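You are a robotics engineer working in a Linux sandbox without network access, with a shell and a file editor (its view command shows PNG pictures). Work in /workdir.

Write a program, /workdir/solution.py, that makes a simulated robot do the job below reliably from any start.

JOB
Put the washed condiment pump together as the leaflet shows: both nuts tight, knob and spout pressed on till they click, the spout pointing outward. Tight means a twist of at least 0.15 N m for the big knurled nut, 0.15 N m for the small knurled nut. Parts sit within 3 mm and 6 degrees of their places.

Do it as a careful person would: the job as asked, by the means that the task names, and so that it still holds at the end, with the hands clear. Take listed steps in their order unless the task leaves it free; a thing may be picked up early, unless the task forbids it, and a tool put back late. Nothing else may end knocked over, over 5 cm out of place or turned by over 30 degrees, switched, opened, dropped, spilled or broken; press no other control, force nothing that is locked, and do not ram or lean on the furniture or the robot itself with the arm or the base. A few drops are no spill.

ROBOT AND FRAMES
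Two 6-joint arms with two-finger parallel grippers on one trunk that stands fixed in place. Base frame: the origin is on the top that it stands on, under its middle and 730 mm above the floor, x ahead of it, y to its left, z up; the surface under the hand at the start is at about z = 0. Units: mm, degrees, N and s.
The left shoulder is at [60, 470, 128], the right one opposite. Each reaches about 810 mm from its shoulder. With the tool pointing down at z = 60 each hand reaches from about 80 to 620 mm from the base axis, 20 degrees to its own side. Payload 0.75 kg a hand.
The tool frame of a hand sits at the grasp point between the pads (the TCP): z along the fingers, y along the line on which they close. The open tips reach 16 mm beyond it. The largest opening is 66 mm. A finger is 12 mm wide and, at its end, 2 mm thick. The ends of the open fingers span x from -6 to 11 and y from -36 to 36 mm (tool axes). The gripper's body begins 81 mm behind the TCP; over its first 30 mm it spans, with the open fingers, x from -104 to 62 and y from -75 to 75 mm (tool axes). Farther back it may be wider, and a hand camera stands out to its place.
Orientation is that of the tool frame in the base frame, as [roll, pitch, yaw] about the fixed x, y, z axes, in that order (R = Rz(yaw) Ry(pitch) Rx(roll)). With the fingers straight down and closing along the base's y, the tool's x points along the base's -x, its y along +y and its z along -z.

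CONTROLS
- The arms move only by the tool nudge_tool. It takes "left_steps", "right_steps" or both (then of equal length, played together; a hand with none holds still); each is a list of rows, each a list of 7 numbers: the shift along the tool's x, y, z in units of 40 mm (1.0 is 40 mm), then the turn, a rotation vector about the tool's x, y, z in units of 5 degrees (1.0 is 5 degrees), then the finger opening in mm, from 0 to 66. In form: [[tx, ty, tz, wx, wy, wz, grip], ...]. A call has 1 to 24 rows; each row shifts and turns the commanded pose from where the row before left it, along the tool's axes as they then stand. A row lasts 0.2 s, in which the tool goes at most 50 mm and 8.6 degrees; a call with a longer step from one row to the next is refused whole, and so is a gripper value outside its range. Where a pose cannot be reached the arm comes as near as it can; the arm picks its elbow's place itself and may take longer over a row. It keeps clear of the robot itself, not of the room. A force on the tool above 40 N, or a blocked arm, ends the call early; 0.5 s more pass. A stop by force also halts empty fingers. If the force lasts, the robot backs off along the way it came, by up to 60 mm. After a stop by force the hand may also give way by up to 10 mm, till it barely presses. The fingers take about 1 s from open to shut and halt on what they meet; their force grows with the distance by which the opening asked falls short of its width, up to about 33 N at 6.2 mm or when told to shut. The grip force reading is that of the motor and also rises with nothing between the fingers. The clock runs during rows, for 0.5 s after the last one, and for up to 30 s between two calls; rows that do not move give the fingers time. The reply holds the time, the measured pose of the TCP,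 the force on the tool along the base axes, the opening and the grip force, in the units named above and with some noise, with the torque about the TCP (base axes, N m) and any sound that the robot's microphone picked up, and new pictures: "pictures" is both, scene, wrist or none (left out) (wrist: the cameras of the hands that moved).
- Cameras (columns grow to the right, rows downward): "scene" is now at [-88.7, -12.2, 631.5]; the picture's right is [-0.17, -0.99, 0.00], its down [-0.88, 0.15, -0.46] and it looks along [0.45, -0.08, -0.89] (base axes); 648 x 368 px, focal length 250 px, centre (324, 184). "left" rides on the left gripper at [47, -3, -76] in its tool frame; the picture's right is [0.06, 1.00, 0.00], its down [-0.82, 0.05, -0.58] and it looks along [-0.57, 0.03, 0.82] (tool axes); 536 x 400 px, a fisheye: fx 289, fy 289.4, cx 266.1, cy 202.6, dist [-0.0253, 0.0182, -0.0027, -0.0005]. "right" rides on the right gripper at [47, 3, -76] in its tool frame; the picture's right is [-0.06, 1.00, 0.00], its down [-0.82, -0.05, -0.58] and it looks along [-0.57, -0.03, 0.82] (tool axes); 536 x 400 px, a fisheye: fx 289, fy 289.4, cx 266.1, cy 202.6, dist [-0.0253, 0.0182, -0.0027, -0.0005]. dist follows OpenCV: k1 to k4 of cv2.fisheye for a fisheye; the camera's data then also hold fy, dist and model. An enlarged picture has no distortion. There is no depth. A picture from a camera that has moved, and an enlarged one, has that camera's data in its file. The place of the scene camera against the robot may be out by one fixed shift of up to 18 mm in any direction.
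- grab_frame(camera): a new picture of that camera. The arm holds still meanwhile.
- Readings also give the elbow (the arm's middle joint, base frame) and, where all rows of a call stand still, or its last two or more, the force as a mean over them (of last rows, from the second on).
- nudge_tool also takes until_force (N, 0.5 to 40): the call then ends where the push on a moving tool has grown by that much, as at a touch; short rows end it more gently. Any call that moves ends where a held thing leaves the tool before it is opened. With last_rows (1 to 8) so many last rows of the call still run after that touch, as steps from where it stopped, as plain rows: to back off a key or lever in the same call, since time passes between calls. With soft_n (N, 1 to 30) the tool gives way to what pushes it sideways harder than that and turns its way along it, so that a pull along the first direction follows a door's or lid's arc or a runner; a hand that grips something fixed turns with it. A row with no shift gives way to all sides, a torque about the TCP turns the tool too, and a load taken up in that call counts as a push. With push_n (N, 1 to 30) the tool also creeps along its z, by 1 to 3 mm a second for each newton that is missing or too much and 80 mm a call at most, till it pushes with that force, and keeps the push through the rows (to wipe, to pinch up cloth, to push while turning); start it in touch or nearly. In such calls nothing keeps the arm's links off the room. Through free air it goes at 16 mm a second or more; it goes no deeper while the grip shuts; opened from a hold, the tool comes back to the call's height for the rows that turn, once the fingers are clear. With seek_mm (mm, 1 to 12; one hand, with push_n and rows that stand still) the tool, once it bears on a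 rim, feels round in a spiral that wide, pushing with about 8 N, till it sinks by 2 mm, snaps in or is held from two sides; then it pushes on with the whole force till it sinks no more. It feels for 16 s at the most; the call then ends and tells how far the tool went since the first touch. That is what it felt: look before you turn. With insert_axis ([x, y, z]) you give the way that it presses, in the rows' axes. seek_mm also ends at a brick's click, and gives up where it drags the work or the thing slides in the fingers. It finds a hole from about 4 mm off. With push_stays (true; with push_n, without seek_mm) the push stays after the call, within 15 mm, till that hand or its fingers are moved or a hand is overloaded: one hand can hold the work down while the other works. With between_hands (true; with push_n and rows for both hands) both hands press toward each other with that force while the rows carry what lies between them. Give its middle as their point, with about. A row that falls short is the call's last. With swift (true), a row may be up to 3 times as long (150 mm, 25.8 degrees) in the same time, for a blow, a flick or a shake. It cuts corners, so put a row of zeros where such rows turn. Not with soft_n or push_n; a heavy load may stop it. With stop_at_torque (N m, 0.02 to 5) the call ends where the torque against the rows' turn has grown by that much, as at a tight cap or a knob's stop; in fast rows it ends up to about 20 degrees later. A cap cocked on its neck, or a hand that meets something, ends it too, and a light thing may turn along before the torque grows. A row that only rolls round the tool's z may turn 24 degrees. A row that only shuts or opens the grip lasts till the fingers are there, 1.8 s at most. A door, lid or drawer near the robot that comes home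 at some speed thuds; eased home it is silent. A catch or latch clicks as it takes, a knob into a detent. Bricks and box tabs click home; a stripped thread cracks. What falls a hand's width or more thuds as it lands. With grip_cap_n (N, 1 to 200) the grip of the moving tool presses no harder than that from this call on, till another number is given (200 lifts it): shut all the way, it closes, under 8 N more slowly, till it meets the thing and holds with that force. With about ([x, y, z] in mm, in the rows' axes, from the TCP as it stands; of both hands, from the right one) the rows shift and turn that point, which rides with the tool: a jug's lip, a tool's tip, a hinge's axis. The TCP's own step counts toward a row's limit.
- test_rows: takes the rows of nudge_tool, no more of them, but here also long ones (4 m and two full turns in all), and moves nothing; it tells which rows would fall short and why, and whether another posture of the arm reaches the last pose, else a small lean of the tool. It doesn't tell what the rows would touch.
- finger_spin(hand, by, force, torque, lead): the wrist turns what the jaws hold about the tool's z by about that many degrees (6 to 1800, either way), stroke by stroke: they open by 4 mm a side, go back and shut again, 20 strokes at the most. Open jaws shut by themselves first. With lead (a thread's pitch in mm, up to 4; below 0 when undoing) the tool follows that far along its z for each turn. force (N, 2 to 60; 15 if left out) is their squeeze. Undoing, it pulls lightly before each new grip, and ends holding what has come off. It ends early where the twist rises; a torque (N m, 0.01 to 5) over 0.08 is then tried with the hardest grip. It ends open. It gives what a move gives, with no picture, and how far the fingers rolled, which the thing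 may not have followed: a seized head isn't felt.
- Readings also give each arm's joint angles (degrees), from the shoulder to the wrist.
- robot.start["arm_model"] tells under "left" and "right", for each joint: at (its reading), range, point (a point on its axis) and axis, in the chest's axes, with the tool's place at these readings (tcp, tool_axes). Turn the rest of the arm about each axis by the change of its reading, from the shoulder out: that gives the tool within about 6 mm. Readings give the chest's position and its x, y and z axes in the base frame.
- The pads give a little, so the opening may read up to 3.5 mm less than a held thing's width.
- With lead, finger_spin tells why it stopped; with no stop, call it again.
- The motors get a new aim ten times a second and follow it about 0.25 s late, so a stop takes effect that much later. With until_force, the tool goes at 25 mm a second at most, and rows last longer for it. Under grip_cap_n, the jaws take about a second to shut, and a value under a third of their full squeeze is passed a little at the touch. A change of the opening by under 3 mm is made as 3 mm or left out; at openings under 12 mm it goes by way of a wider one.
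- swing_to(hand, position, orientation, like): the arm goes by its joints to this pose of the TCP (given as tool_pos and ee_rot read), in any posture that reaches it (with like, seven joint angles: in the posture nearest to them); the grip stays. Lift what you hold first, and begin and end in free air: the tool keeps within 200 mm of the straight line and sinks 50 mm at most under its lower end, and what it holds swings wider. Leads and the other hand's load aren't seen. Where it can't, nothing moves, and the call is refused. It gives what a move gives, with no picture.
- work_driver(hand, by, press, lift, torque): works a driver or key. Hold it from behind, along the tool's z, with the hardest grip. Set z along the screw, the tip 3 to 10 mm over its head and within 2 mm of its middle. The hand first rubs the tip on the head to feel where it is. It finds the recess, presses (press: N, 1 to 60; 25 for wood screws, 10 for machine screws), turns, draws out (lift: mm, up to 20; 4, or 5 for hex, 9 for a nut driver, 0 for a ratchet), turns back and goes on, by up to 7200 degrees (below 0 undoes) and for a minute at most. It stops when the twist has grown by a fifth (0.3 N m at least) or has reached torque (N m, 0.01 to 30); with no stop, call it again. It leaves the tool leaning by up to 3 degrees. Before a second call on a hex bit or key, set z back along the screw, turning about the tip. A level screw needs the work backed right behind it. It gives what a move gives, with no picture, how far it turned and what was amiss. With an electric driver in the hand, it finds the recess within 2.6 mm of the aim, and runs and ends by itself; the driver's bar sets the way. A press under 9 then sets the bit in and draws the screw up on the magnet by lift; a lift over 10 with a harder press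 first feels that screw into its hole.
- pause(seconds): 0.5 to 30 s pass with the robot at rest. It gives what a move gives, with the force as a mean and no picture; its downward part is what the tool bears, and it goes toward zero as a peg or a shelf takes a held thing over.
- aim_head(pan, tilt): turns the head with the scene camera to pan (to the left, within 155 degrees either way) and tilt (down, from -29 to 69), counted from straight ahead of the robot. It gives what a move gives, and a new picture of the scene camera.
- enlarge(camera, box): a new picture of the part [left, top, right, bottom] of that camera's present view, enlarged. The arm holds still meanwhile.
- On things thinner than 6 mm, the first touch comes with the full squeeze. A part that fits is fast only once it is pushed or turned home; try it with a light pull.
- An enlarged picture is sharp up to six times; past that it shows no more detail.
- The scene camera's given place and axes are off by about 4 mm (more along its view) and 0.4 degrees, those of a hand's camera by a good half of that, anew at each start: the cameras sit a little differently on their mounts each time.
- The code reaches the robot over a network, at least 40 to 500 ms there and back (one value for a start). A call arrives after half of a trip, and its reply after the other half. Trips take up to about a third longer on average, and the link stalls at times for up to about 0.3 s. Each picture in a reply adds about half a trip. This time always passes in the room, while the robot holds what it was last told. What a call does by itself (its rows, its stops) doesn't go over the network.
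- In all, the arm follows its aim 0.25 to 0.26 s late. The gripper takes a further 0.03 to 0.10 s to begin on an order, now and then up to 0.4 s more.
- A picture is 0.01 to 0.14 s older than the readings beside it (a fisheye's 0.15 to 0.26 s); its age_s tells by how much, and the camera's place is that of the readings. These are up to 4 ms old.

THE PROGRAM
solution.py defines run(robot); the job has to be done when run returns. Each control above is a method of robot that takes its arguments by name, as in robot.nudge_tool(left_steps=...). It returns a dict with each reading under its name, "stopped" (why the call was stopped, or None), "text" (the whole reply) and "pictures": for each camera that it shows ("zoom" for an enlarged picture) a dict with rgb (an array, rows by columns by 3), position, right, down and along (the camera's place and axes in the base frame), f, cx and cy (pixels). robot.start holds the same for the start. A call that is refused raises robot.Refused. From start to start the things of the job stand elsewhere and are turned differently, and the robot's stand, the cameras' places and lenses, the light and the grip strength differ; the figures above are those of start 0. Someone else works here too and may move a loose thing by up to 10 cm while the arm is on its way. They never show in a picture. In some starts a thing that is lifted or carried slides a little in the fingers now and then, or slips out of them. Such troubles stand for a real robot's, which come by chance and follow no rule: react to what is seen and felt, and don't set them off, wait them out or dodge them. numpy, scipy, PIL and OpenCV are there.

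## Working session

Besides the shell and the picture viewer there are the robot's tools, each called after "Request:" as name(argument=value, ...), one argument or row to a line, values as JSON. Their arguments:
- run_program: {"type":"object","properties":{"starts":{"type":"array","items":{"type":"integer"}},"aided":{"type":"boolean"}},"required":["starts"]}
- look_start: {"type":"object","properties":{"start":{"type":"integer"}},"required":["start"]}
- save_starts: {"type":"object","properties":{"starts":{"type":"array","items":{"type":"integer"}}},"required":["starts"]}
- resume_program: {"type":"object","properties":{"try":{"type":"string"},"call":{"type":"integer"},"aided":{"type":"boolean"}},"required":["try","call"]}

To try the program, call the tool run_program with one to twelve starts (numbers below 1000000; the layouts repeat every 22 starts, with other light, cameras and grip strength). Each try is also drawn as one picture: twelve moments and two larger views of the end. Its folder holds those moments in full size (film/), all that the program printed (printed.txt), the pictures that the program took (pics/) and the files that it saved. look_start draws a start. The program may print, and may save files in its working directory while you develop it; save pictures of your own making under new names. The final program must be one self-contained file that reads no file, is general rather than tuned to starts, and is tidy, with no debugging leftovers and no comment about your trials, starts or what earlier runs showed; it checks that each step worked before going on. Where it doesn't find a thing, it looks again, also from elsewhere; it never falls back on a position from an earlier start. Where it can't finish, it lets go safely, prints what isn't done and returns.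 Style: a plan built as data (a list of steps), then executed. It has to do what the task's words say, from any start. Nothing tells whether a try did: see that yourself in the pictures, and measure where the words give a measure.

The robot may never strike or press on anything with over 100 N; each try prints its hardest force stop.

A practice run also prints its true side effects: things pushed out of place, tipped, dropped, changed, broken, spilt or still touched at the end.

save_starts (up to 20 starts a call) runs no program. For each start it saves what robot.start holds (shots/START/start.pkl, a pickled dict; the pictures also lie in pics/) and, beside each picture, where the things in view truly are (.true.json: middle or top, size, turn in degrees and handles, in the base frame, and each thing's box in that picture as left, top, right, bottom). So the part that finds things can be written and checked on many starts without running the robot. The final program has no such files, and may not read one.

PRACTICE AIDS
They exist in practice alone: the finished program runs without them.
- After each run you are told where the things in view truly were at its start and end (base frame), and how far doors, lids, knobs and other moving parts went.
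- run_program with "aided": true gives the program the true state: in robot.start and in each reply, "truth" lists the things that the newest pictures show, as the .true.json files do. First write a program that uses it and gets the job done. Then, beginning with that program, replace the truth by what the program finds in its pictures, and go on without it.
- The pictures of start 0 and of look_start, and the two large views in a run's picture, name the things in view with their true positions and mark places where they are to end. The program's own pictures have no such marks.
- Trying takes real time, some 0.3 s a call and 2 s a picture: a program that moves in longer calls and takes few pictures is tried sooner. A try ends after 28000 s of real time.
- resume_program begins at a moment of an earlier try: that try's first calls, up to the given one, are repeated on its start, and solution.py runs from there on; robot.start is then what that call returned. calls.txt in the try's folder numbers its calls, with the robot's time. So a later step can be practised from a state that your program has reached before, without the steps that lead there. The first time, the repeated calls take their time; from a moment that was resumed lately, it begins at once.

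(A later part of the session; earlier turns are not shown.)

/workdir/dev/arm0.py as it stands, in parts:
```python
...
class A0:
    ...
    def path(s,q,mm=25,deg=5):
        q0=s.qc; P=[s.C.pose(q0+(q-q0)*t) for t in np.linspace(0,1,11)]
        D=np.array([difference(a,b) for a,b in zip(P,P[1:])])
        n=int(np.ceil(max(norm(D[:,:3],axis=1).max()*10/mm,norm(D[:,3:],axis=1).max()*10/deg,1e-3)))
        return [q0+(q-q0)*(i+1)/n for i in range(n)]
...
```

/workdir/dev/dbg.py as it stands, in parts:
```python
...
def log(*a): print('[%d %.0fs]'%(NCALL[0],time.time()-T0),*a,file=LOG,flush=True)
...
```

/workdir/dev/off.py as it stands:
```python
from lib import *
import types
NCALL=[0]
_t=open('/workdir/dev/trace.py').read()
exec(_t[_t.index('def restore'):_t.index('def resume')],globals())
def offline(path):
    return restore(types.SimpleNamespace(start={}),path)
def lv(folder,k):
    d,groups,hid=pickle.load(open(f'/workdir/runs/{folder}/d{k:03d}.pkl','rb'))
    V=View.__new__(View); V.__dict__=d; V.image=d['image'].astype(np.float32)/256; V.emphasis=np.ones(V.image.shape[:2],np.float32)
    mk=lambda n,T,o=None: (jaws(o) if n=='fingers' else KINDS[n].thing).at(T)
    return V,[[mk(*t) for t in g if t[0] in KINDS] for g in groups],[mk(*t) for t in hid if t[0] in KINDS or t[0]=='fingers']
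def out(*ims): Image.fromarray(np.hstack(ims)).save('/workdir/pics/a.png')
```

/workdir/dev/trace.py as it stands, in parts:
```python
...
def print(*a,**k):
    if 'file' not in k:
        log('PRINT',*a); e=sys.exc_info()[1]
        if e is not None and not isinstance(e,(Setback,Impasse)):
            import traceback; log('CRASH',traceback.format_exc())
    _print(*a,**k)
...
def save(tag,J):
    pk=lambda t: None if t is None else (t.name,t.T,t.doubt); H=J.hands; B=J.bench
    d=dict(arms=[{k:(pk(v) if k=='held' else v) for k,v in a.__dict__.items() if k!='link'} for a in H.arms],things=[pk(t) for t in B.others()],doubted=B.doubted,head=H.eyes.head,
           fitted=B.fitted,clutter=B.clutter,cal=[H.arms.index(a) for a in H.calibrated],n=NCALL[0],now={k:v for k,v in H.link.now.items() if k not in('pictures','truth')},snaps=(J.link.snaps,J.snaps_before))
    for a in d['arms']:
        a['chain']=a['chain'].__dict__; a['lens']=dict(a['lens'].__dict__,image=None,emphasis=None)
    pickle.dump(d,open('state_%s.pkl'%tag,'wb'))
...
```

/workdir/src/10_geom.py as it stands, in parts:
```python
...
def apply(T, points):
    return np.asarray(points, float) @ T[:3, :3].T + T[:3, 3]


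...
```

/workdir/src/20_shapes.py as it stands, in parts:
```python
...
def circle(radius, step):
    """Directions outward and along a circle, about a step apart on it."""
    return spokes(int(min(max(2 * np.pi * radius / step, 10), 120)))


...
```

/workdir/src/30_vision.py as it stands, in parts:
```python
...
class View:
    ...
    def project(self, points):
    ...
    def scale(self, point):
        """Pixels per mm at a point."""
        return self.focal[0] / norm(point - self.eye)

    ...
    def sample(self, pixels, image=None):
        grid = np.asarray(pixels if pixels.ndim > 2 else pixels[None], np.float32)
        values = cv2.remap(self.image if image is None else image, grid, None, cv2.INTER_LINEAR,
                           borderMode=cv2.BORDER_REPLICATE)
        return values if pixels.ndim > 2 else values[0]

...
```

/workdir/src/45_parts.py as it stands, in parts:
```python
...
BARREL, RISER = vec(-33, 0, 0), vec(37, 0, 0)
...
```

Request:
run_program(
  starts=[2225,2232,2201,2203,2210,2215,2224,2245,2214,2221],
)

```text
start 2225: the program ran to its end; ended at 190 s after 90 calls; force stops 0; side effects: none; picture: runs/075_start2225/film.png
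truly, at the start (base frame, mm): pump body middle [345.0, -238.0, 64.0], turned 62.0 degrees; inlet ball middle [234.0, 122.0, 10.0], turned 97.0 degrees; outlet ball middle [130.0, 59.0, 7.0], turned -106.0 degrees; spring middle [98.0, -27.0, 29.0], turned -177.0 degrees; plunger middle [326.0, -116.0, 49.0], turned 99.0 degrees; cover plate middle [389.0, -429.0, 24.0], turned -88.0 degrees; portion collar middle [236.0, -259.0, 8.0], turned -60.0 degrees; portion collar middle [241.0, -537.0, 12.0], turned -176.0 degrees; big knurled nut middle [169.0, -180.0, 11.0], turned 26.0 degrees; small knurled nut middle [313.0, -382.0, 15.0], turned -32.0 degrees; plunger knob middle [199.0, -349.0, 21.0], turned -31.0 degrees; pump spout middle [363.0, 127.0, 17.0], turned 174.0 degrees; leaflet middle [558.0, 490.0, 133.0], turned -90.0 degrees; dispenser lid middle [389.0, 490.0, 18.0], turned -90.0 degrees; drying board middle [315.0, -432.0, 10.0], turned -88.0 degrees; divider middle [284.0, 329.0, 36.0], turned -90.0 degrees
truly, at the end (base frame, mm): pump body middle [345.0, -238.0, 64.0], turned 62.0 degrees; inlet ball middle [330.0, -268.0, 28.0], turned 39.0 degrees; outlet ball middle [130.0, 59.0, 7.0], turned -106.0 degrees; spring middle [330.0, -268.0, 47.0], turned 138.0 degrees; plunger middle [326.0, -116.0, 49.0], turned 99.0 degrees; cover plate middle [389.0, -429.0, 24.0], turned -88.0 degrees; portion collar middle [236.0, -259.0, 8.0], turned -60.0 degrees; portion collar middle [241.0, -537.0, 12.0], turned -176.0 degrees; big knurled nut middle [169.0, -180.0, 11.0], turned 26.0 degrees; small knurled nut middle [313.0, -382.0, 15.0], turned -32.0 degrees; plunger knob middle [199.0, -349.0, 21.0], turned -31.0 degrees; pump spout middle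 [363.0, 127.0, 17.0], turned 174.0 degrees; drying board middle [315.0, -432.0, 10.0], turned -88.0 degrees; leaflet middle [560.0, -231.0, 133.0], turned -92.0 degrees; dispenser lid middle [389.0, 490.0, 18.0], turned -90.0 degrees; label dispenser middle [254.0, 490.0, 35.0], turned -90.0 degrees

start 2232: the program ran to its end; ended at 184 s after 91 calls; force stops 0; side effects: none; picture: runs/075_start2232/film.png
truly, at the start (base frame, mm): pump body middle [337.0, -157.0, 64.0], turned 119.0 degrees; inlet ball middle [445.0, 25.0, 18.0], turned -23.0 degrees; outlet ball middle [260.0, 152.0, 7.0], turned -19.0 degrees; spring middle [177.0, 22.0, 29.0], turned -121.0 degrees; plunger middle [569.0, 108.0, 49.0], turned -55.0 degrees; cover plate middle [423.0, -385.0, 24.0], turned -89.0 degrees; portion collar middle [355.0, -490.0, 12.0], turned 120.0 degrees; portion collar middle [526.0, -412.0, 8.0], turned -63.0 degrees; big knurled nut middle [209.0, -137.0, 11.0], turned 145.0 degrees; small knurled nut middle [338.0, -404.0, 15.0], turned -24.0 degrees; plunger knob middle [169.0, -311.0, 13.0], turned -174.0 degrees; pump spout middle [501.0, 156.0, 11.0], turned 118.0 degrees; divider middle [334.0, 380.0, 36.0], turned -90.0 degrees; divider middle [334.0, 347.0, 36.0], turned -90.0 degrees; dispenser lid middle [439.0, 540.0, 18.0], turned -90.0 degrees; leaflet middle [607.0, 540.0, 133.0], turned -90.0 degrees
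truly, at the end (base frame, mm): pump body middle [337.0, -157.0, 64.0], turned 119.0 degrees; inlet ball middle [352.0, -186.0, 28.0], turned -40.0 degrees; outlet ball middle [260.0, 152.0, 7.0], turned -19.0 degrees; spring middle [354.0, -186.0, 47.0], turned -149.0 degrees; plunger middle [569.0, 108.0, 49.0], turned -55.0 degrees; cover plate middle [423.0, -385.0, 24.0], turned -89.0 degrees; portion collar middle [355.0, -490.0, 12.0], turned 120.0 degrees; portion collar middle [526.0, -412.0, 8.0], turned -63.0 degrees; big knurled nut middle [209.0, -137.0, 11.0], turned 145.0 degrees; small knurled nut middle [338.0, -404.0, 15.0], turned -24.0 degrees; plunger knob middle [169.0, -311.0, 13.0], turned -174.0 degrees; pump spout middle [501.0, 156.0, 11.0], turned 118.0 degrees; leaflet middle [583.0, -153.0, 133.0], turned -90.0 degrees; peg board middle [344.0, 35.0, 16.0], turned -90.0 degrees; drying board middle [349.0, -386.0, 10.0], turned -89.0 degrees; divider middle [334.0, 380.0, 36.0], turned -90.0 degrees

start 2201: the program ran to its end; ended at 194 s after 113 calls; force stops 0; side effects: none; picture: runs/075_start2201/film.png
truly, at the start (base frame, mm): pump body middle [254.0, -155.0, 64.0], turned -93.0 degrees; inlet ball middle [49.0, -101.0, 10.0], turned -164.0 degrees; outlet ball middle [309.0, -61.0, 7.0], turned -172.0 degrees; spring middle [258.0, -260.0, 29.0], turned -168.0 degrees; plunger middle [202.0, -26.0, 57.0], turned -40.0 degrees; cover plate middle [390.0, -392.0, 24.0], turned -91.0 degrees; portion collar middle [389.0, -261.0, 8.0], turned -141.0 degrees; portion collar middle [328.0, -221.0, 8.0], turned 82.0 degrees; big knurled nut middle [215.0, -498.0, 16.0], turned 178.0 degrees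; small knurled nut middle [125.0, -242.0, 7.0], turned 138.0 degrees; plunger knob middle [361.0, -165.0, 13.0], turned -177.0 degrees; pump spout middle [460.0, 120.0, 17.0], turned 157.0 degrees; dispenser lid middle [389.0, 540.0, 18.0], turned -90.0 degrees; leaflet middle [558.0, 540.0, 133.0], turned -90.0 degrees; divider middle [284.0, 379.0, 36.0], turned -90.0 degrees; drying board middle [316.0, -391.0, 10.0], turned -91.0 degrees
truly, at the end (base frame, mm): pump body middle [254.0, -155.0, 64.0], turned -93.0 degrees; inlet ball middle [256.0, -121.0, 28.0], turned -2.0 degrees; outlet ball middle [309.0, -61.0, 7.0], turned -172.0 degrees; spring middle [256.0, -121.0, 47.0], turned 175.0 degrees; plunger middle [202.0, -26.0, 57.0], turned -40.0 degrees; cover plate middle [390.0, -392.0, 24.0], turned -91.0 degrees; portion collar middle [389.0, -261.0, 8.0], turned -141.0 degrees; portion collar middle [328.0, -221.0, 8.0], turned 82.0 degrees; big knurled nut middle [215.0, -498.0, 16.0], turned 178.0 degrees; small knurled nut middle [125.0, -242.0, 7.0], turned 138.0 degrees; plunger knob middle [361.0, -165.0, 13.0], turned -177.0 degrees; pump spout middle [460.0, 120.0, 17.0], turned 157.0 degrees; peg board middle [294.0, 35.0, 16.0], turned -90.0 degrees; divider middle [284.0, 379.0, 36.0], turned -90.0 degrees; dispenser lid middle [389.0, 540.0, 18.0], turned -90.0 degrees; divider middle [284.0, 346.0, 36.0], turned -90.0 degrees

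start 2203: the program ran to its end; ended at 156 s after 88 calls; force stops 0; side effects: none; picture: runs/075_start2203/film.png
truly, at the start (base frame, mm): pump body middle [345.0, -238.0, 64.0], turned 62.0 degrees; inlet ball middle [234.0, 122.0, 10.0], turned 97.0 degrees; outlet ball middle [130.0, 59.0, 7.0], turned -106.0 degrees; spring middle [98.0, -27.0, 29.0], turned -177.0 degrees; plunger middle [326.0, -116.0, 49.0], turned 99.0 degrees; cover plate middle [389.0, -429.0, 24.0], turned -88.0 degrees; portion collar middle [236.0, -259.0, 8.0], turned -60.0 degrees; portion collar middle [241.0, -537.0, 12.0], turned -176.0 degrees; big knurled nut middle [169.0, -180.0, 11.0], turned 26.0 degrees; small knurled nut middle [313.0, -382.0, 15.0], turned -32.0 degrees; plunger knob middle [199.0, -349.0, 21.0], turned -31.0 degrees; pump spout middle [363.0, 127.0, 17.0], turned 174.0 degrees; leaflet middle [558.0, 490.0, 133.0], turned -90.0 degrees; dispenser lid middle [389.0, 490.0, 18.0], turned -90.0 degrees; drying board middle [315.0, -432.0, 10.0], turned -88.0 degrees; divider middle [284.0, 329.0, 36.0], turned -90.0 degrees
truly, at the end (base frame, mm): pump body middle [345.0, -238.0, 64.0], turned 62.0 degrees; inlet ball middle [330.0, -267.0, 28.0], turned 85.0 degrees; outlet ball middle [130.0, 59.0, 7.0], turned -106.0 degrees; spring middle [330.0, -268.0, 47.0], turned 137.0 degrees; plunger middle [326.0, -116.0, 49.0], turned 99.0 degrees; cover plate middle [389.0, -429.0, 24.0], turned -88.0 degrees; portion collar middle [236.0, -259.0, 8.0], turned -60.0 degrees; portion collar middle [241.0, -537.0, 12.0], turned -176.0 degrees; big knurled nut middle [169.0, -180.0, 11.0], turned 26.0 degrees; small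 knurled nut middle [313.0, -382.0, 15.0], turned -32.0 degrees; plunger knob middle [199.0, -349.0, 21.0], turned -31.0 degrees; pump spout middle [363.0, 127.0, 17.0], turned 174.0 degrees; drying board middle [315.0, -432.0, 10.0], turned -88.0 degrees; leaflet middle [560.0, -231.0, 133.0], turned -92.0 degrees; dispenser lid middle [389.0, 490.0, 18.0], turned -90.0 degrees; label dispenser middle [254.0, 490.0, 35.0], turned -90.0 degrees

start 2210: the program ran to its end; ended at 174 s after 80 calls; force stops 0; side effects: none; picture: runs/075_start2210/film.png
truly, at the start (base frame, mm): pump body middle [337.0, -157.0, 64.0], turned 119.0 degrees; inlet ball middle [445.0, 25.0, 18.0], turned -23.0 degrees; outlet ball middle [260.0, 152.0, 7.0], turned -19.0 degrees; spring middle [177.0, 22.0, 29.0], turned -121.0 degrees; plunger middle [569.0, 108.0, 49.0], turned -55.0 degrees; cover plate middle [423.0, -385.0, 24.0], turned -89.0 degrees; portion collar middle [355.0, -490.0, 12.0], turned 120.0 degrees; portion collar middle [526.0, -412.0, 8.0], turned -63.0 degrees; big knurled nut middle [209.0, -137.0, 11.0], turned 145.0 degrees; small knurled nut middle [338.0, -404.0, 15.0], turned -24.0 degrees; plunger knob middle [169.0, -311.0, 13.0], turned -174.0 degrees; pump spout middle [501.0, 156.0, 11.0], turned 118.0 degrees; divider middle [334.0, 380.0, 36.0], turned -90.0 degrees; dispenser lid middle [439.0, 540.0, 18.0], turned -90.0 degrees; divider middle [334.0, 347.0, 36.0], turned -90.0 degrees; drying board middle [349.0, -386.0, 10.0], turned -89.0 degrees
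truly, at the end (base frame, mm): pump body middle [337.0, -157.0, 64.0], turned 119.0 degrees; inlet ball middle [352.0, -186.0, 28.0], turned -40.0 degrees; outlet ball middle [260.0, 152.0, 7.0], turned -19.0 degrees; spring middle [353.0, -185.0, 47.0], turned -152.0 degrees; plunger middle [569.0, 108.0, 49.0], turned -55.0 degrees; cover plate middle [423.0, -385.0, 24.0], turned -89.0 degrees; portion collar middle [355.0, -490.0, 12.0], turned 120.0 degrees; portion collar middle [526.0, -412.0, 8.0], turned -63.0 degrees; big knurled nut middle [209.0, -137.0, 11.0], turned 145.0 degrees; small knurled nut middle [338.0, -404.0, 15.0], turned -24.0 degrees; plunger knob middle [169.0, -311.0, 13.0], turned -174.0 degrees; pump spout middle [501.0, 156.0, 11.0], turned 118.0 degrees; leaflet middle [583.0, -153.0, 133.0], turned -90.0 degrees; peg board middle [344.0, 35.0, 16.0], turned -90.0 degrees; drying board middle [349.0, -386.0, 10.0], turned -89.0 degrees; divider middle [334.0, 380.0, 36.0], turned -90.0 degrees

start 2215: the program ran to its end; ended at 180 s after 79 calls; force stops 0; side effects: none; picture: runs/075_start2215/film.png
truly, at the start (base frame, mm): pump body middle [277.0, -132.0, 64.0], turned 168.0 degrees; inlet ball middle [142.0, -170.0, 10.0], turned 83.0 degrees; outlet ball middle [311.0, 152.0, 7.0], turned -145.0 degrees; spring middle [451.0, -148.0, 29.0], turned 171.0 degrees; plunger middle [444.0, -237.0, 49.0], turned -130.0 degrees; cover plate middle [428.0, -395.0, 24.0], turned -88.0 degrees; portion collar middle [389.0, -114.0, 8.0], turned 68.0 degrees; portion collar middle [306.0, -345.0, 16.0], turned 67.0 degrees; big knurled nut middle [166.0, -275.0, 11.0], turned 145.0 degrees;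 small knurled nut middle [321.0, -224.0, 7.0], turned 105.0 degrees; plunger knob middle [246.0, -237.0, 13.0], turned -93.0 degrees; pump spout middle [373.0, 45.0, 19.0], turned 122.0 degrees; peg board middle [320.0, 29.0, 16.0], turned -92.0 degrees; drying board middle [354.0, -398.0, 10.0], turned -88.0 degrees; divider middle [334.0, 214.0, 36.0], turned -90.0 degrees; divider middle [334.0, 247.0, 36.0], turned -90.0 degrees
truly, at the end (base frame, mm): pump body middle [277.0, -132.0, 64.0], turned 168.0 degrees; inlet ball middle [309.0, -140.0, 28.0], turned 51.0 degrees; outlet ball middle [311.0, 152.0, 7.0], turned -145.0 degrees; spring middle [310.0, -139.0, 47.0], turned -172.0 degrees; plunger middle [444.0, -237.0, 49.0], turned -130.0 degrees; cover plate middle [428.0, -395.0, 24.0], turned -88.0 degrees; portion collar middle [389.0, -114.0, 8.0], turned 68.0 degrees; portion collar middle [306.0, -345.0, 16.0], turned 67.0 degrees; big knurled nut middle [166.0, -275.0, 11.0], turned 145.0 degrees; small knurled nut middle [321.0, -224.0, 7.0], turned 105.0 degrees; plunger knob middle [246.0, -237.0, 13.0], turned -93.0 degrees; pump spout middle [373.0, 45.0, 19.0], turned 122.0 degrees; peg board middle [320.0, 29.0, 16.0], turned -92.0 degrees; divider middle [334.0, 379.0, 36.0], turned -90.0 degrees; leaflet middle [605.0, -197.0, 133.0], turned -92.0 degrees; label dispenser middle [304.0, 540.0, 35.0], turned -90.0 degrees

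start 2224: the program ran to its end; ended at 162 s after 87 calls; force stops 0; side effects: none; picture: runs/075_start2224/film.png
truly, at the start (base frame, mm): pump body middle [366.0, -185.0, 64.0], turned -77.0 degrees; inlet ball middle [336.0, -35.0, 18.0], turned 162.0 degrees; outlet ball middle [483.0, -164.0, 7.0], turned -165.0 degrees; spring middle [82.0, -18.0, 29.0], turned -61.0 degrees; plunger middle [415.0, -142.0, 11.0], turned 33.0 degrees; cover plate middle [429.0, -390.0, 24.0], turned -88.0 degrees; portion collar middle [181.0, -170.0, 8.0], turned -103.0 degrees; portion collar middle [282.0, -195.0, 8.0], turned -121.0 degrees; big knurled nut middle [468.0, -236.0, 11.0], turned 14.0 degrees; small knurled nut middle [152.0, -372.0, 7.0], turned -37.0 degrees; plunger knob middle [210.0, -313.0, 19.0], turned -88.0 degrees; pump spout middle [214.0, -9.0, 13.0], turned -114.0 degrees; divider middle [334.0, 380.0, 36.0], turned -90.0 degrees; divider middle [334.0, 347.0, 36.0], turned -90.0 degrees; dispenser lid middle [439.0, 540.0, 18.0], turned -90.0 degrees; leaflet middle [607.0, 540.0, 133.0], turned -90.0 degrees
truly, at the end (base frame, mm): pump body middle [366.0, -185.0, 64.0], turned -77.0 degrees; inlet ball middle [359.0, -152.0, 28.0], turned -172.0 degrees; outlet ball middle [483.0, -164.0, 7.0], turned -165.0 degrees; spring middle [359.0, -154.0, 47.0], turned 164.0 degrees; plunger middle [415.0, -142.0, 11.0], turned 33.0 degrees; cover plate middle [429.0, -390.0, 24.0], turned -88.0 degrees; portion collar middle [181.0, -170.0, 8.0], turned -103.0 degrees; portion collar middle [282.0, -195.0, 8.0], turned -121.0 degrees; big knurled nut middle [468.0, -236.0, 11.0], turned 14.0 degrees; small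 knurled nut middle [152.0, -372.0, 7.0], turned -37.0 degrees; plunger knob middle [210.0, -313.0, 19.0], turned -88.0 degrees; pump spout middle [214.0, -9.0, 13.0], turned -114.0 degrees; peg board middle [356.0, 30.0, 16.0], turned -94.0 degrees; divider middle [334.0, 380.0, 36.0], turned -90.0 degrees; leaflet middle [614.0, -163.0, 133.0], turned -91.0 degrees; label dispenser middle [304.0, 540.0, 35.0], turned -90.0 degrees

start 2245: the program ran to its end; ended at 188 s after 103 calls; force stops 0; side effects: none; picture: runs/075_start2245/film.png
truly, at the start (base frame, mm): pump body middle [254.0, -155.0, 64.0], turned -93.0 degrees; inlet ball middle [49.0, -101.0, 10.0], turned -164.0 degrees; outlet ball middle [309.0, -61.0, 7.0], turned -172.0 degrees; spring middle [258.0, -260.0, 29.0], turned -168.0 degrees; plunger middle [202.0, -26.0, 57.0], turned -40.0 degrees; cover plate middle [390.0, -392.0, 24.0], turned -91.0 degrees; portion collar middle [389.0, -261.0, 8.0], turned -141.0 degrees; portion collar middle [328.0, -221.0, 8.0], turned 82.0 degrees; big knurled nut middle [215.0, -498.0, 16.0], turned 178.0 degrees; small knurled nut middle [125.0, -242.0, 7.0], turned 138.0 degrees; plunger knob middle [361.0, -165.0, 13.0], turned -177.0 degrees; pump spout middle [460.0, 120.0, 17.0], turned 157.0 degrees; dispenser lid middle [389.0, 540.0, 18.0], turned -90.0 degrees; leaflet middle [558.0, 540.0, 133.0], turned -90.0 degrees; divider middle [284.0, 379.0, 36.0], turned -90.0 degrees; drying board middle [316.0, -391.0, 10.0], turned -91.0 degrees
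truly, at the end (base frame, mm): pump body middle [254.0, -155.0, 64.0], turned -93.0 degrees; inlet ball middle [255.0, -122.0, 28.0], turned 13.0 degrees; outlet ball middle [309.0, -61.0, 7.0], turned -172.0 degrees; spring middle [256.0, -122.0, 47.0], turned 103.0 degrees; plunger middle [202.0, -26.0, 57.0], turned -40.0 degrees; cover plate middle [390.0, -392.0, 24.0], turned -91.0 degrees; portion collar middle [389.0, -261.0, 8.0], turned -141.0 degrees; portion collar middle [328.0, -221.0, 8.0], turned 82.0 degrees; big knurled nut middle [215.0, -498.0, 16.0], turned 178.0 degrees; small knurled nut middle [125.0, -242.0, 7.0], turned 138.0 degrees; plunger knob middle [361.0, -165.0, 13.0], turned -177.0 degrees; pump spout middle [460.0, 120.0, 17.0], turned 157.0 degrees; peg board middle [294.0, 35.0, 16.0], turned -90.0 degrees; divider middle [284.0, 379.0, 36.0], turned -90.0 degrees; dispenser lid middle [389.0, 540.0, 18.0], turned -90.0 degrees; divider middle [284.0, 346.0, 36.0], turned -90.0 degrees

start 2214: the program ran to its end; ended at 166 s after 85 calls; force stops 0; side effects: none; picture: runs/075_start2214/film.png
truly, at the start (base frame, mm): pump body middle [352.0, -171.0, 64.0], turned -74.0 degrees; inlet ball middle [109.0, -83.0, 10.0], turned -116.0 degrees; outlet ball middle [439.0, -102.0, 7.0], turned 166.0 degrees; spring middle [483.0, -42.0, 14.0], turned 90.0 degrees; plunger middle [489.0, 135.0, 49.0], turned 158.0 degrees; cover plate middle [425.0, -376.0, 24.0], turned -91.0 degrees; portion collar middle [222.0, -230.0, 8.0], turned 27.0 degrees; portion collar middle [196.0, -114.0, 8.0], turned -66.0 degrees; big knurled nut middle [450.0, -175.0, 11.0], turned 77.0 degrees; small knurled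 nut middle [200.0, -398.0, 7.0], turned -147.0 degrees; plunger knob middle [240.0, -498.0, 13.0], turned 178.0 degrees; pump spout middle [321.0, -29.0, 21.0], turned 117.0 degrees; divider middle [334.0, 380.0, 36.0], turned -90.0 degrees; dispenser lid middle [439.0, 540.0, 18.0], turned -90.0 degrees; divider middle [334.0, 347.0, 36.0], turned -90.0 degrees; label dispenser middle [304.0, 540.0, 35.0], turned -90.0 degrees
truly, at the end (base frame, mm): pump body middle [352.0, -171.0, 64.0], turned -74.0 degrees; inlet ball middle [342.0, -140.0, 28.0], turned -10.0 degrees; outlet ball middle [439.0, -102.0, 7.0], turned 166.0 degrees; spring middle [343.0, -139.0, 47.0], turned -61.0 degrees; plunger middle [489.0, 135.0, 49.0], turned 158.0 degrees; cover plate middle [425.0, -376.0, 24.0], turned -91.0 degrees; portion collar middle [222.0, -230.0, 8.0], turned 27.0 degrees; portion collar middle [196.0, -114.0, 8.0], turned -66.0 degrees; big knurled nut middle [450.0, -175.0, 11.0], turned 77.0 degrees; small knurled nut middle [200.0, -398.0, 7.0], turned -147.0 degrees; plunger knob middle [240.0, -498.0, 13.0], turned 178.0 degrees; pump spout middle [320.0, -29.0, 21.0], turned 117.0 degrees; drying board middle [351.0, -374.0, 10.0], turned -91.0 degrees; leaflet middle [603.0, -177.0, 133.0], turned -93.0 degrees; peg board middle [343.0, 35.0, 16.0], turned -90.0 degrees; divider middle [334.0, 380.0, 36.0], turned -90.0 degrees

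start 2221: the program ran to its end; ended at 188 s after 78 calls; force stops 0; side effects: none; picture: runs/075_start2221/film.png
truly, at the start (base frame, mm): pump body middle [132.0, -111.0, 64.0], turned -143.0 degrees; inlet ball middle [370.0, -171.0, 10.0], turned 141.0 degrees; outlet ball middle [301.0, 121.0, 15.0], turned 98.0 degrees; spring middle [298.0, 55.0, 37.0], turned 23.0 degrees; plunger middle [193.0, 155.0, 49.0], turned -86.0 degrees; cover plate middle [418.0, -385.0, 24.0], turned -90.0 degrees; portion collar middle [258.0, -160.0, 8.0], turned -150.0 degrees; portion collar middle [207.0, -225.0, 8.0], turned -56.0 degrees; big knurled nut middle [511.0, -461.0, 11.0], turned -104.0 degrees; small knurled nut middle [442.0, -497.0, 11.0], turned 157.0 degrees; plunger knob middle [272.0, -223.0, 13.0], turned -170.0 degrees; pump spout middle [447.0, -96.0, 17.0], turned -10.0 degrees; divider middle [334.0, 380.0, 36.0], turned -90.0 degrees; divider middle [334.0, 347.0, 36.0], turned -90.0 degrees; dispenser lid middle [439.0, 540.0, 18.0], turned -90.0 degrees; leaflet middle [607.0, 540.0, 133.0], turned -90.0 degrees
truly, at the end (base frame, mm): pump body middle [132.0, -111.0, 64.0], turned -143.0 degrees; inlet ball middle [158.0, -92.0, 28.0], turned -74.0 degrees; outlet ball middle [301.0, 121.0, 15.0], turned 98.0 degrees; spring middle [158.0, -92.0, 47.0], turned 23.0 degrees; plunger middle [193.0, 155.0, 49.0], turned -86.0 degrees; cover plate middle [418.0, -385.0, 24.0], turned -90.0 degrees; portion collar middle [258.0, -160.0, 8.0], turned -150.0 degrees; portion collar middle [207.0, -225.0, 8.0], turned -56.0 degrees; big knurled nut middle [511.0, -461.0, 11.0], turned -104.0 degrees; plunger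 knob middle [272.0, -223.0, 13.0], turned -170.0 degrees; pump spout middle [447.0, -96.0, 17.0], turned -10.0 degrees; peg board middle [347.0, 42.0, 16.0], turned -88.0 degrees; divider middle [334.0, 380.0, 36.0], turned -90.0 degrees; label dispenser middle [304.0, 540.0, 35.0], turned -90.0 degrees; divider middle [334.0, 347.0, 36.0], turned -90.0 degrees; divider middle [334.0, 314.0, 36.0], turned -90.0 degrees
```

```bash
cd /workdir; for d in runs/075_start*; do echo "$(basename $d) $(cat $d/printed.txt)"; awk '/STEP 2 /,0' $d/log.txt | grep -E "PLAN|OFFSET|see_load|LOAD MOVED" | sed -E 's/^\[[^]]*\] *//; s/PLAN spring ([a-z]+) ([a-z]+) cost ([0-9.]+) open [0-9]+ tilt ([-0-9.]+).*/\1 t\4/; s/see_load spring ([0-9.]+).*/\1/; s/OFFSET//; s/ +/ /g' | tr '\n' ' '; echo; done; cd dev; cat > t83.py <<'E'
from off import *
import re
def crop(V,body):
    c=V.project(apply(body.T,BARREL+107*Z))[0]; r=V.scale(apply(body.T,BARREL+107*Z))*19
    M=np.array([[90/r,0,90-c[0]*90/r],[0,90/r,90-c[1]*90/r]])
    im=cv2.warpAffine(V.image,M,(180,180),flags=cv2.INTER_CUBIC)
    return (np.clip(im/255,0,1)**0.45*255).astype(np.uint8)
rows=[[],[],[]]
for d in sorted(glob.glob('/workdir/runs/075_start*')):
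    t=open(d+'/log.txt').read()
    ks=[int(re.findall(r'd(\d+)_shows_in_barrel_inlet',t)[-1])-1]+[int(k) for k in re.findall(r'd(\d+)_top',t)]
    for row,k in zip(rows,ks):
        V,g,h=lv(os.path.basename(d),k); row.append(crop(V,[x for x in g[0] if x.name=='body'][0]))
Image.fromarray(np.vstack([np.hstack(r) for r in rows])).save('../pics/a.png')
E
python t83.py
```

```text
075_start2201 
direct t20.0 0.58 LOAD MOVED spring [-0.16 0.52 1.27 -1. -0.84 72.28] 0.57 LOAD MOVED spring [-0.06 -0.11 -0.22 -0.12 0.05 -8.6 ]  [ 9.09 13.9 15.92] lean 0.8 0.61  [1.59 1.16 8.98] lean 0.3 0.64  [ 0.46 -0.76 -7.85] lean 0.4 
075_start2203 
direct t30.0 0.61 0.62  [-15.81 10. 22.43] lean 0.6 0.65  [0.78 0.08 9.95] lean 0.5 0.66  [-0.78 0.24 -5.88] lean 0.1 
075_start2210 
direct t20.0 0.60 0.59 LOAD MOVED spring [ 0.11 -0.13 -0.04 -0.07 -0.11 -4.92]  [13.62 13.44 22.56] lean 0.3 0.56  [-0.97 0.66 11.12] lean 0.5 0.56  [ 1.24 -0.15 -5.55] lean 0.1 
075_start2214 
direct t60.0 0.73 0.67  [ 13.17 -13.99 20.07] lean 0.1 0.66  [ 0.32 -0.28 10.06] lean 0.1 0.69  [-0.31 1.49 -0.5 ] lean 0.4 0.67  [0.09 0.91 8.72] lean 0.2 0.66  [ 0.02 -1.41 -5.96] lean 0.5 
075_start2215 
direct t20.0 0.61 LOAD MOVED spring [ 0.03 -0.2 0.04 -0.09 0.06 -9.27] 0.61 LOAD MOVED spring [-0.17 0.13 0.16 0.14 0.05 -4.14]  [10.2 14.08 19.72] lean 0.4 0.60  [ 0.86 -0.22 10.13] lean 0.2 0.63  [-0.07 -0.6 -4.62] lean 0.3 
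075_start2221 
direct t20.0 0.56 0.54  [ 7.61 19.01 24.8 ] lean 0.4 0.55  [-0.48 -1.76 10.33] lean 0.4 0.57  [-0.31 -0.77 -6.66] lean 0.4 
075_start2224 
direct t30.0 0.58 0.60  [ 8.82 15.54 22.87] lean 0.6 0.62  [-0.28 1.69 11.35] lean 0.1 0.64  [-0.27 -0.23 -5.44] lean 0.4 
075_start2225 
direct t30.0 0.56 0.59  [-15.95 11.36 20.05] lean 0.4 0.59  [ 0.23 -0.58 9.89] lean 0.5 0.58 LOAD MOVED spring [ 0.05 -0.16 0.13 -0.2 -0.01 4.2 ]  [-0.1 -1.07 -6.08] lean 0.2 
075_start2232 
direct t20.0 0.61 0.61  [13.83 14.21 19.86] lean 0.2 0.61  [-0.01 0.57 11.09] lean 0.4 0.64  [ 1.73 0.62 -5.54] lean 0.0 
075_start2245 
direct t20.0 0.59 0.58  [ 9.05 13.97 18.03] lean 0.6 0.57  [-0.08 -0.34 9.05] lean 0.1 0.60  [-0.85 -0.52 -6.66] lean 0.9 
```

View /workdir/pics/a.png

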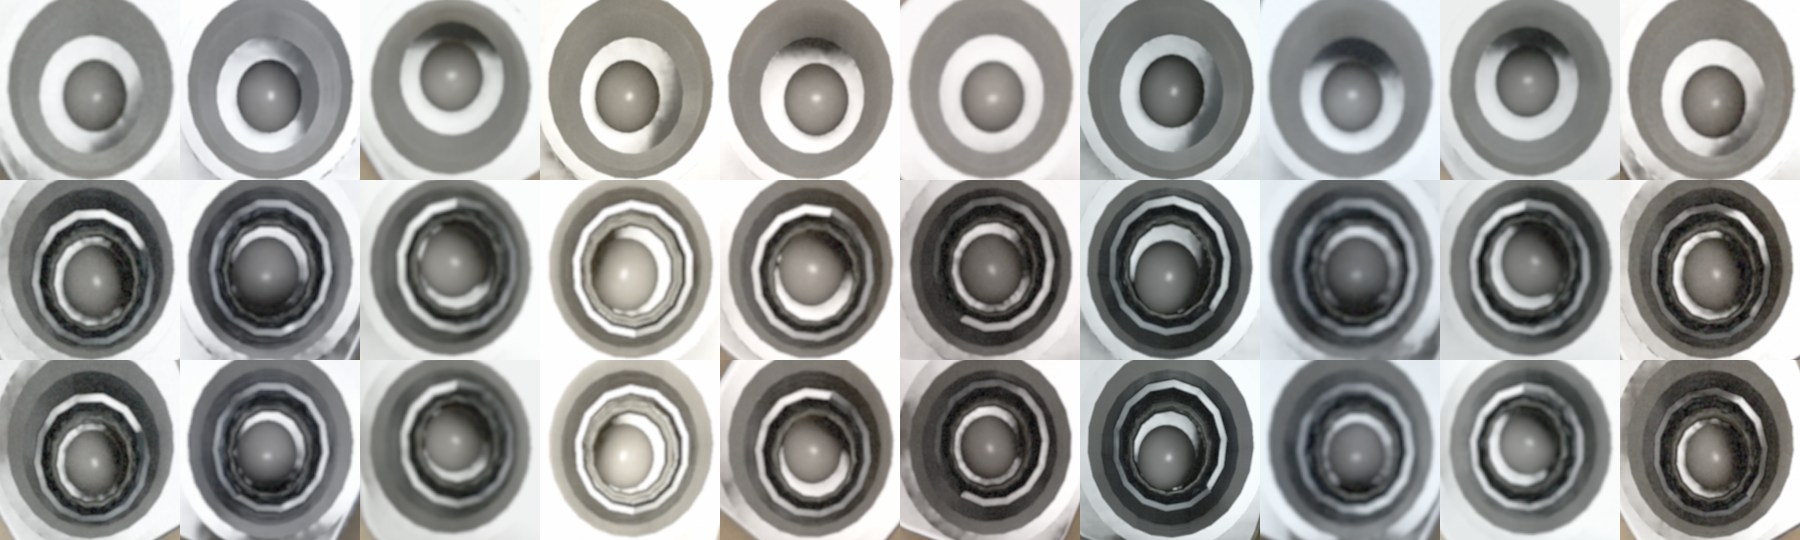

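```bash
cd /workdir/dev; cat > t84.py <<'E'
from off import *
import re
def ringed(V,body):
    wall=[apply(body.T,BARREL+circle(24,z)[0]*(15.3,15.3,1)) for z in range(30,76,3)]
    b=np.log(V.sample(np.array([V.project(r) for r in wall])).mean(2)+10)
    return np.median(np.abs(np.diff(b,axis=0)).sum(0)), np.median(b.std(0))
print(circle(4,2))
E=[];S=[]
for d in sorted(glob.glob('/workdir/runs/0[57]*_start*')):
    if not os.path.exists(d+'/log.txt'): continue
    t=open(d+'/log.txt').read()
    for L,ks in ((E,[int(k)-1 for k in re.findall(r'd(\d+)_shows_in_barrel_inlet',t)]),(S,[int(k) for k in re.findall(r'd(\d+)_top',t)])):
        for k in ks:
            try: V,g,h=lv(os.path.basename(d),k)
            except Exception as e: continue
            L.append(ringed(V,[x for x in g[0] if x.name=='body'][0]))
E=np.array(E);S=np.array(S)
print(len(E),np.sort(E[:,0])[::-1][:12],np.sort(E[:,1])[::-1][:12]); print(len(S),S[:,0],S[:,1])
E
python t84.py; grep -n "def circle" -A6 ../src/*.py
```

```text
(array([[ 1.  ,  0.  ,  0.  ],
       [ 0.87,  0.5 ,  0.  ],
       [ 0.5 ,  0.87,  0.  ],
       [ 0.  ,  1.  ,  0.  ],
       [-0.5 ,  0.87,  0.  ],
       [-0.87,  0.5 ,  0.  ],
       [-1.  ,  0.  ,  0.  ],
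       [-0.87, -0.5 ,  0.  ],
       [-0.5 , -0.87,  0.  ],
       [-0.  , -1.  ,  0.  ],
       [ 0.5 , -0.87,  0.  ],
       [ 0.87, -0.5 ,  0.  ]]), array([[-0.  ,  1.  ,  0.  ],
       [-0.5 ,  0.87,  0.  ],
       [-0.87,  0.5 ,  0.  ],
       [-1.  ,  0.  ,  0.  ],
       [-0.87, -0.5 ,  0.  ],
       [-0.5 , -0.87,  0.  ],
       [-0.  , -1.  ,  0.  ],
       [ 0.5 , -0.87,  0.  ],
       [ 0.87, -0.5 ,  0.  ],
       [ 1.  , -0.  ,  0.  ],
       [ 0.87,  0.5 ,  0.  ],
       [ 0.5 ,  0.87,  0.  ]]))
73 [0. 0. 0. 0. 0. 0. 0. 0. 0. 0. 0. 0.] [0. 0. 0. 0. 0. 0. 0. 0. 0. 0. 0. 0.]
20 [0. 0. 0. 0. 0. 0. 0. 0. 0. 0. 0. 0. 0. 0. 0. 0. 0. 0. 0. 0.] [0. 0. 0. 0. 0. 0. 0. 0. 0. 0. 0. 0. 0. 0. 0. 0. 0. 0. 0. 0.]
../src/20_shapes.py:15:def circle(radius, step):
../src/20_shapes.py-16-    """Directions outward and along a circle, about a step apart on it."""
../src/20_shapes.py-17-    return spokes(int(min(max(2 * np.pi * radius / step, 10), 120)))
../src/20_shapes.py-18-
../src/20_shapes.py-19-
../src/20_shapes.py-20-def segment(a, b, step):
../src/20_shapes.py-21-    count = min(max(round(norm(b - a) / step), 1), 60)
```

```bash
cd /workdir/dev; sed -i 's/BARREL+circle(24,z)\[0\]\*(15.3,15.3,1)/BARREL+15.3*circle(15.3,4)[0]+z*Z/; /^print(circle/d' t84.py; python t84.py
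```

```text
73 [0.34 0.28 0.28 0.27 0.27 0.26 0.26 0.26 0.25 0.25 0.25 0.24] [0.09 0.07 0.07 0.07 0.06 0.06 0.06 0.06 0.06 0.05 0.05 0.05]
20 [2.42 2.62 2.08 2.72 1.89 1.97 2.08 2.86 2.53 3.29 2.21 2.28 2.32 3.24 1.75 2.32 2.02 2.5  2.06 2.35] [0.55 0.62 0.56 0.54 0.56 0.58 0.63 0.61 0.6  0.67 0.53 0.59 0.74 0.73 0.47 0.5  0.59 0.61 0.38 0.42]
```

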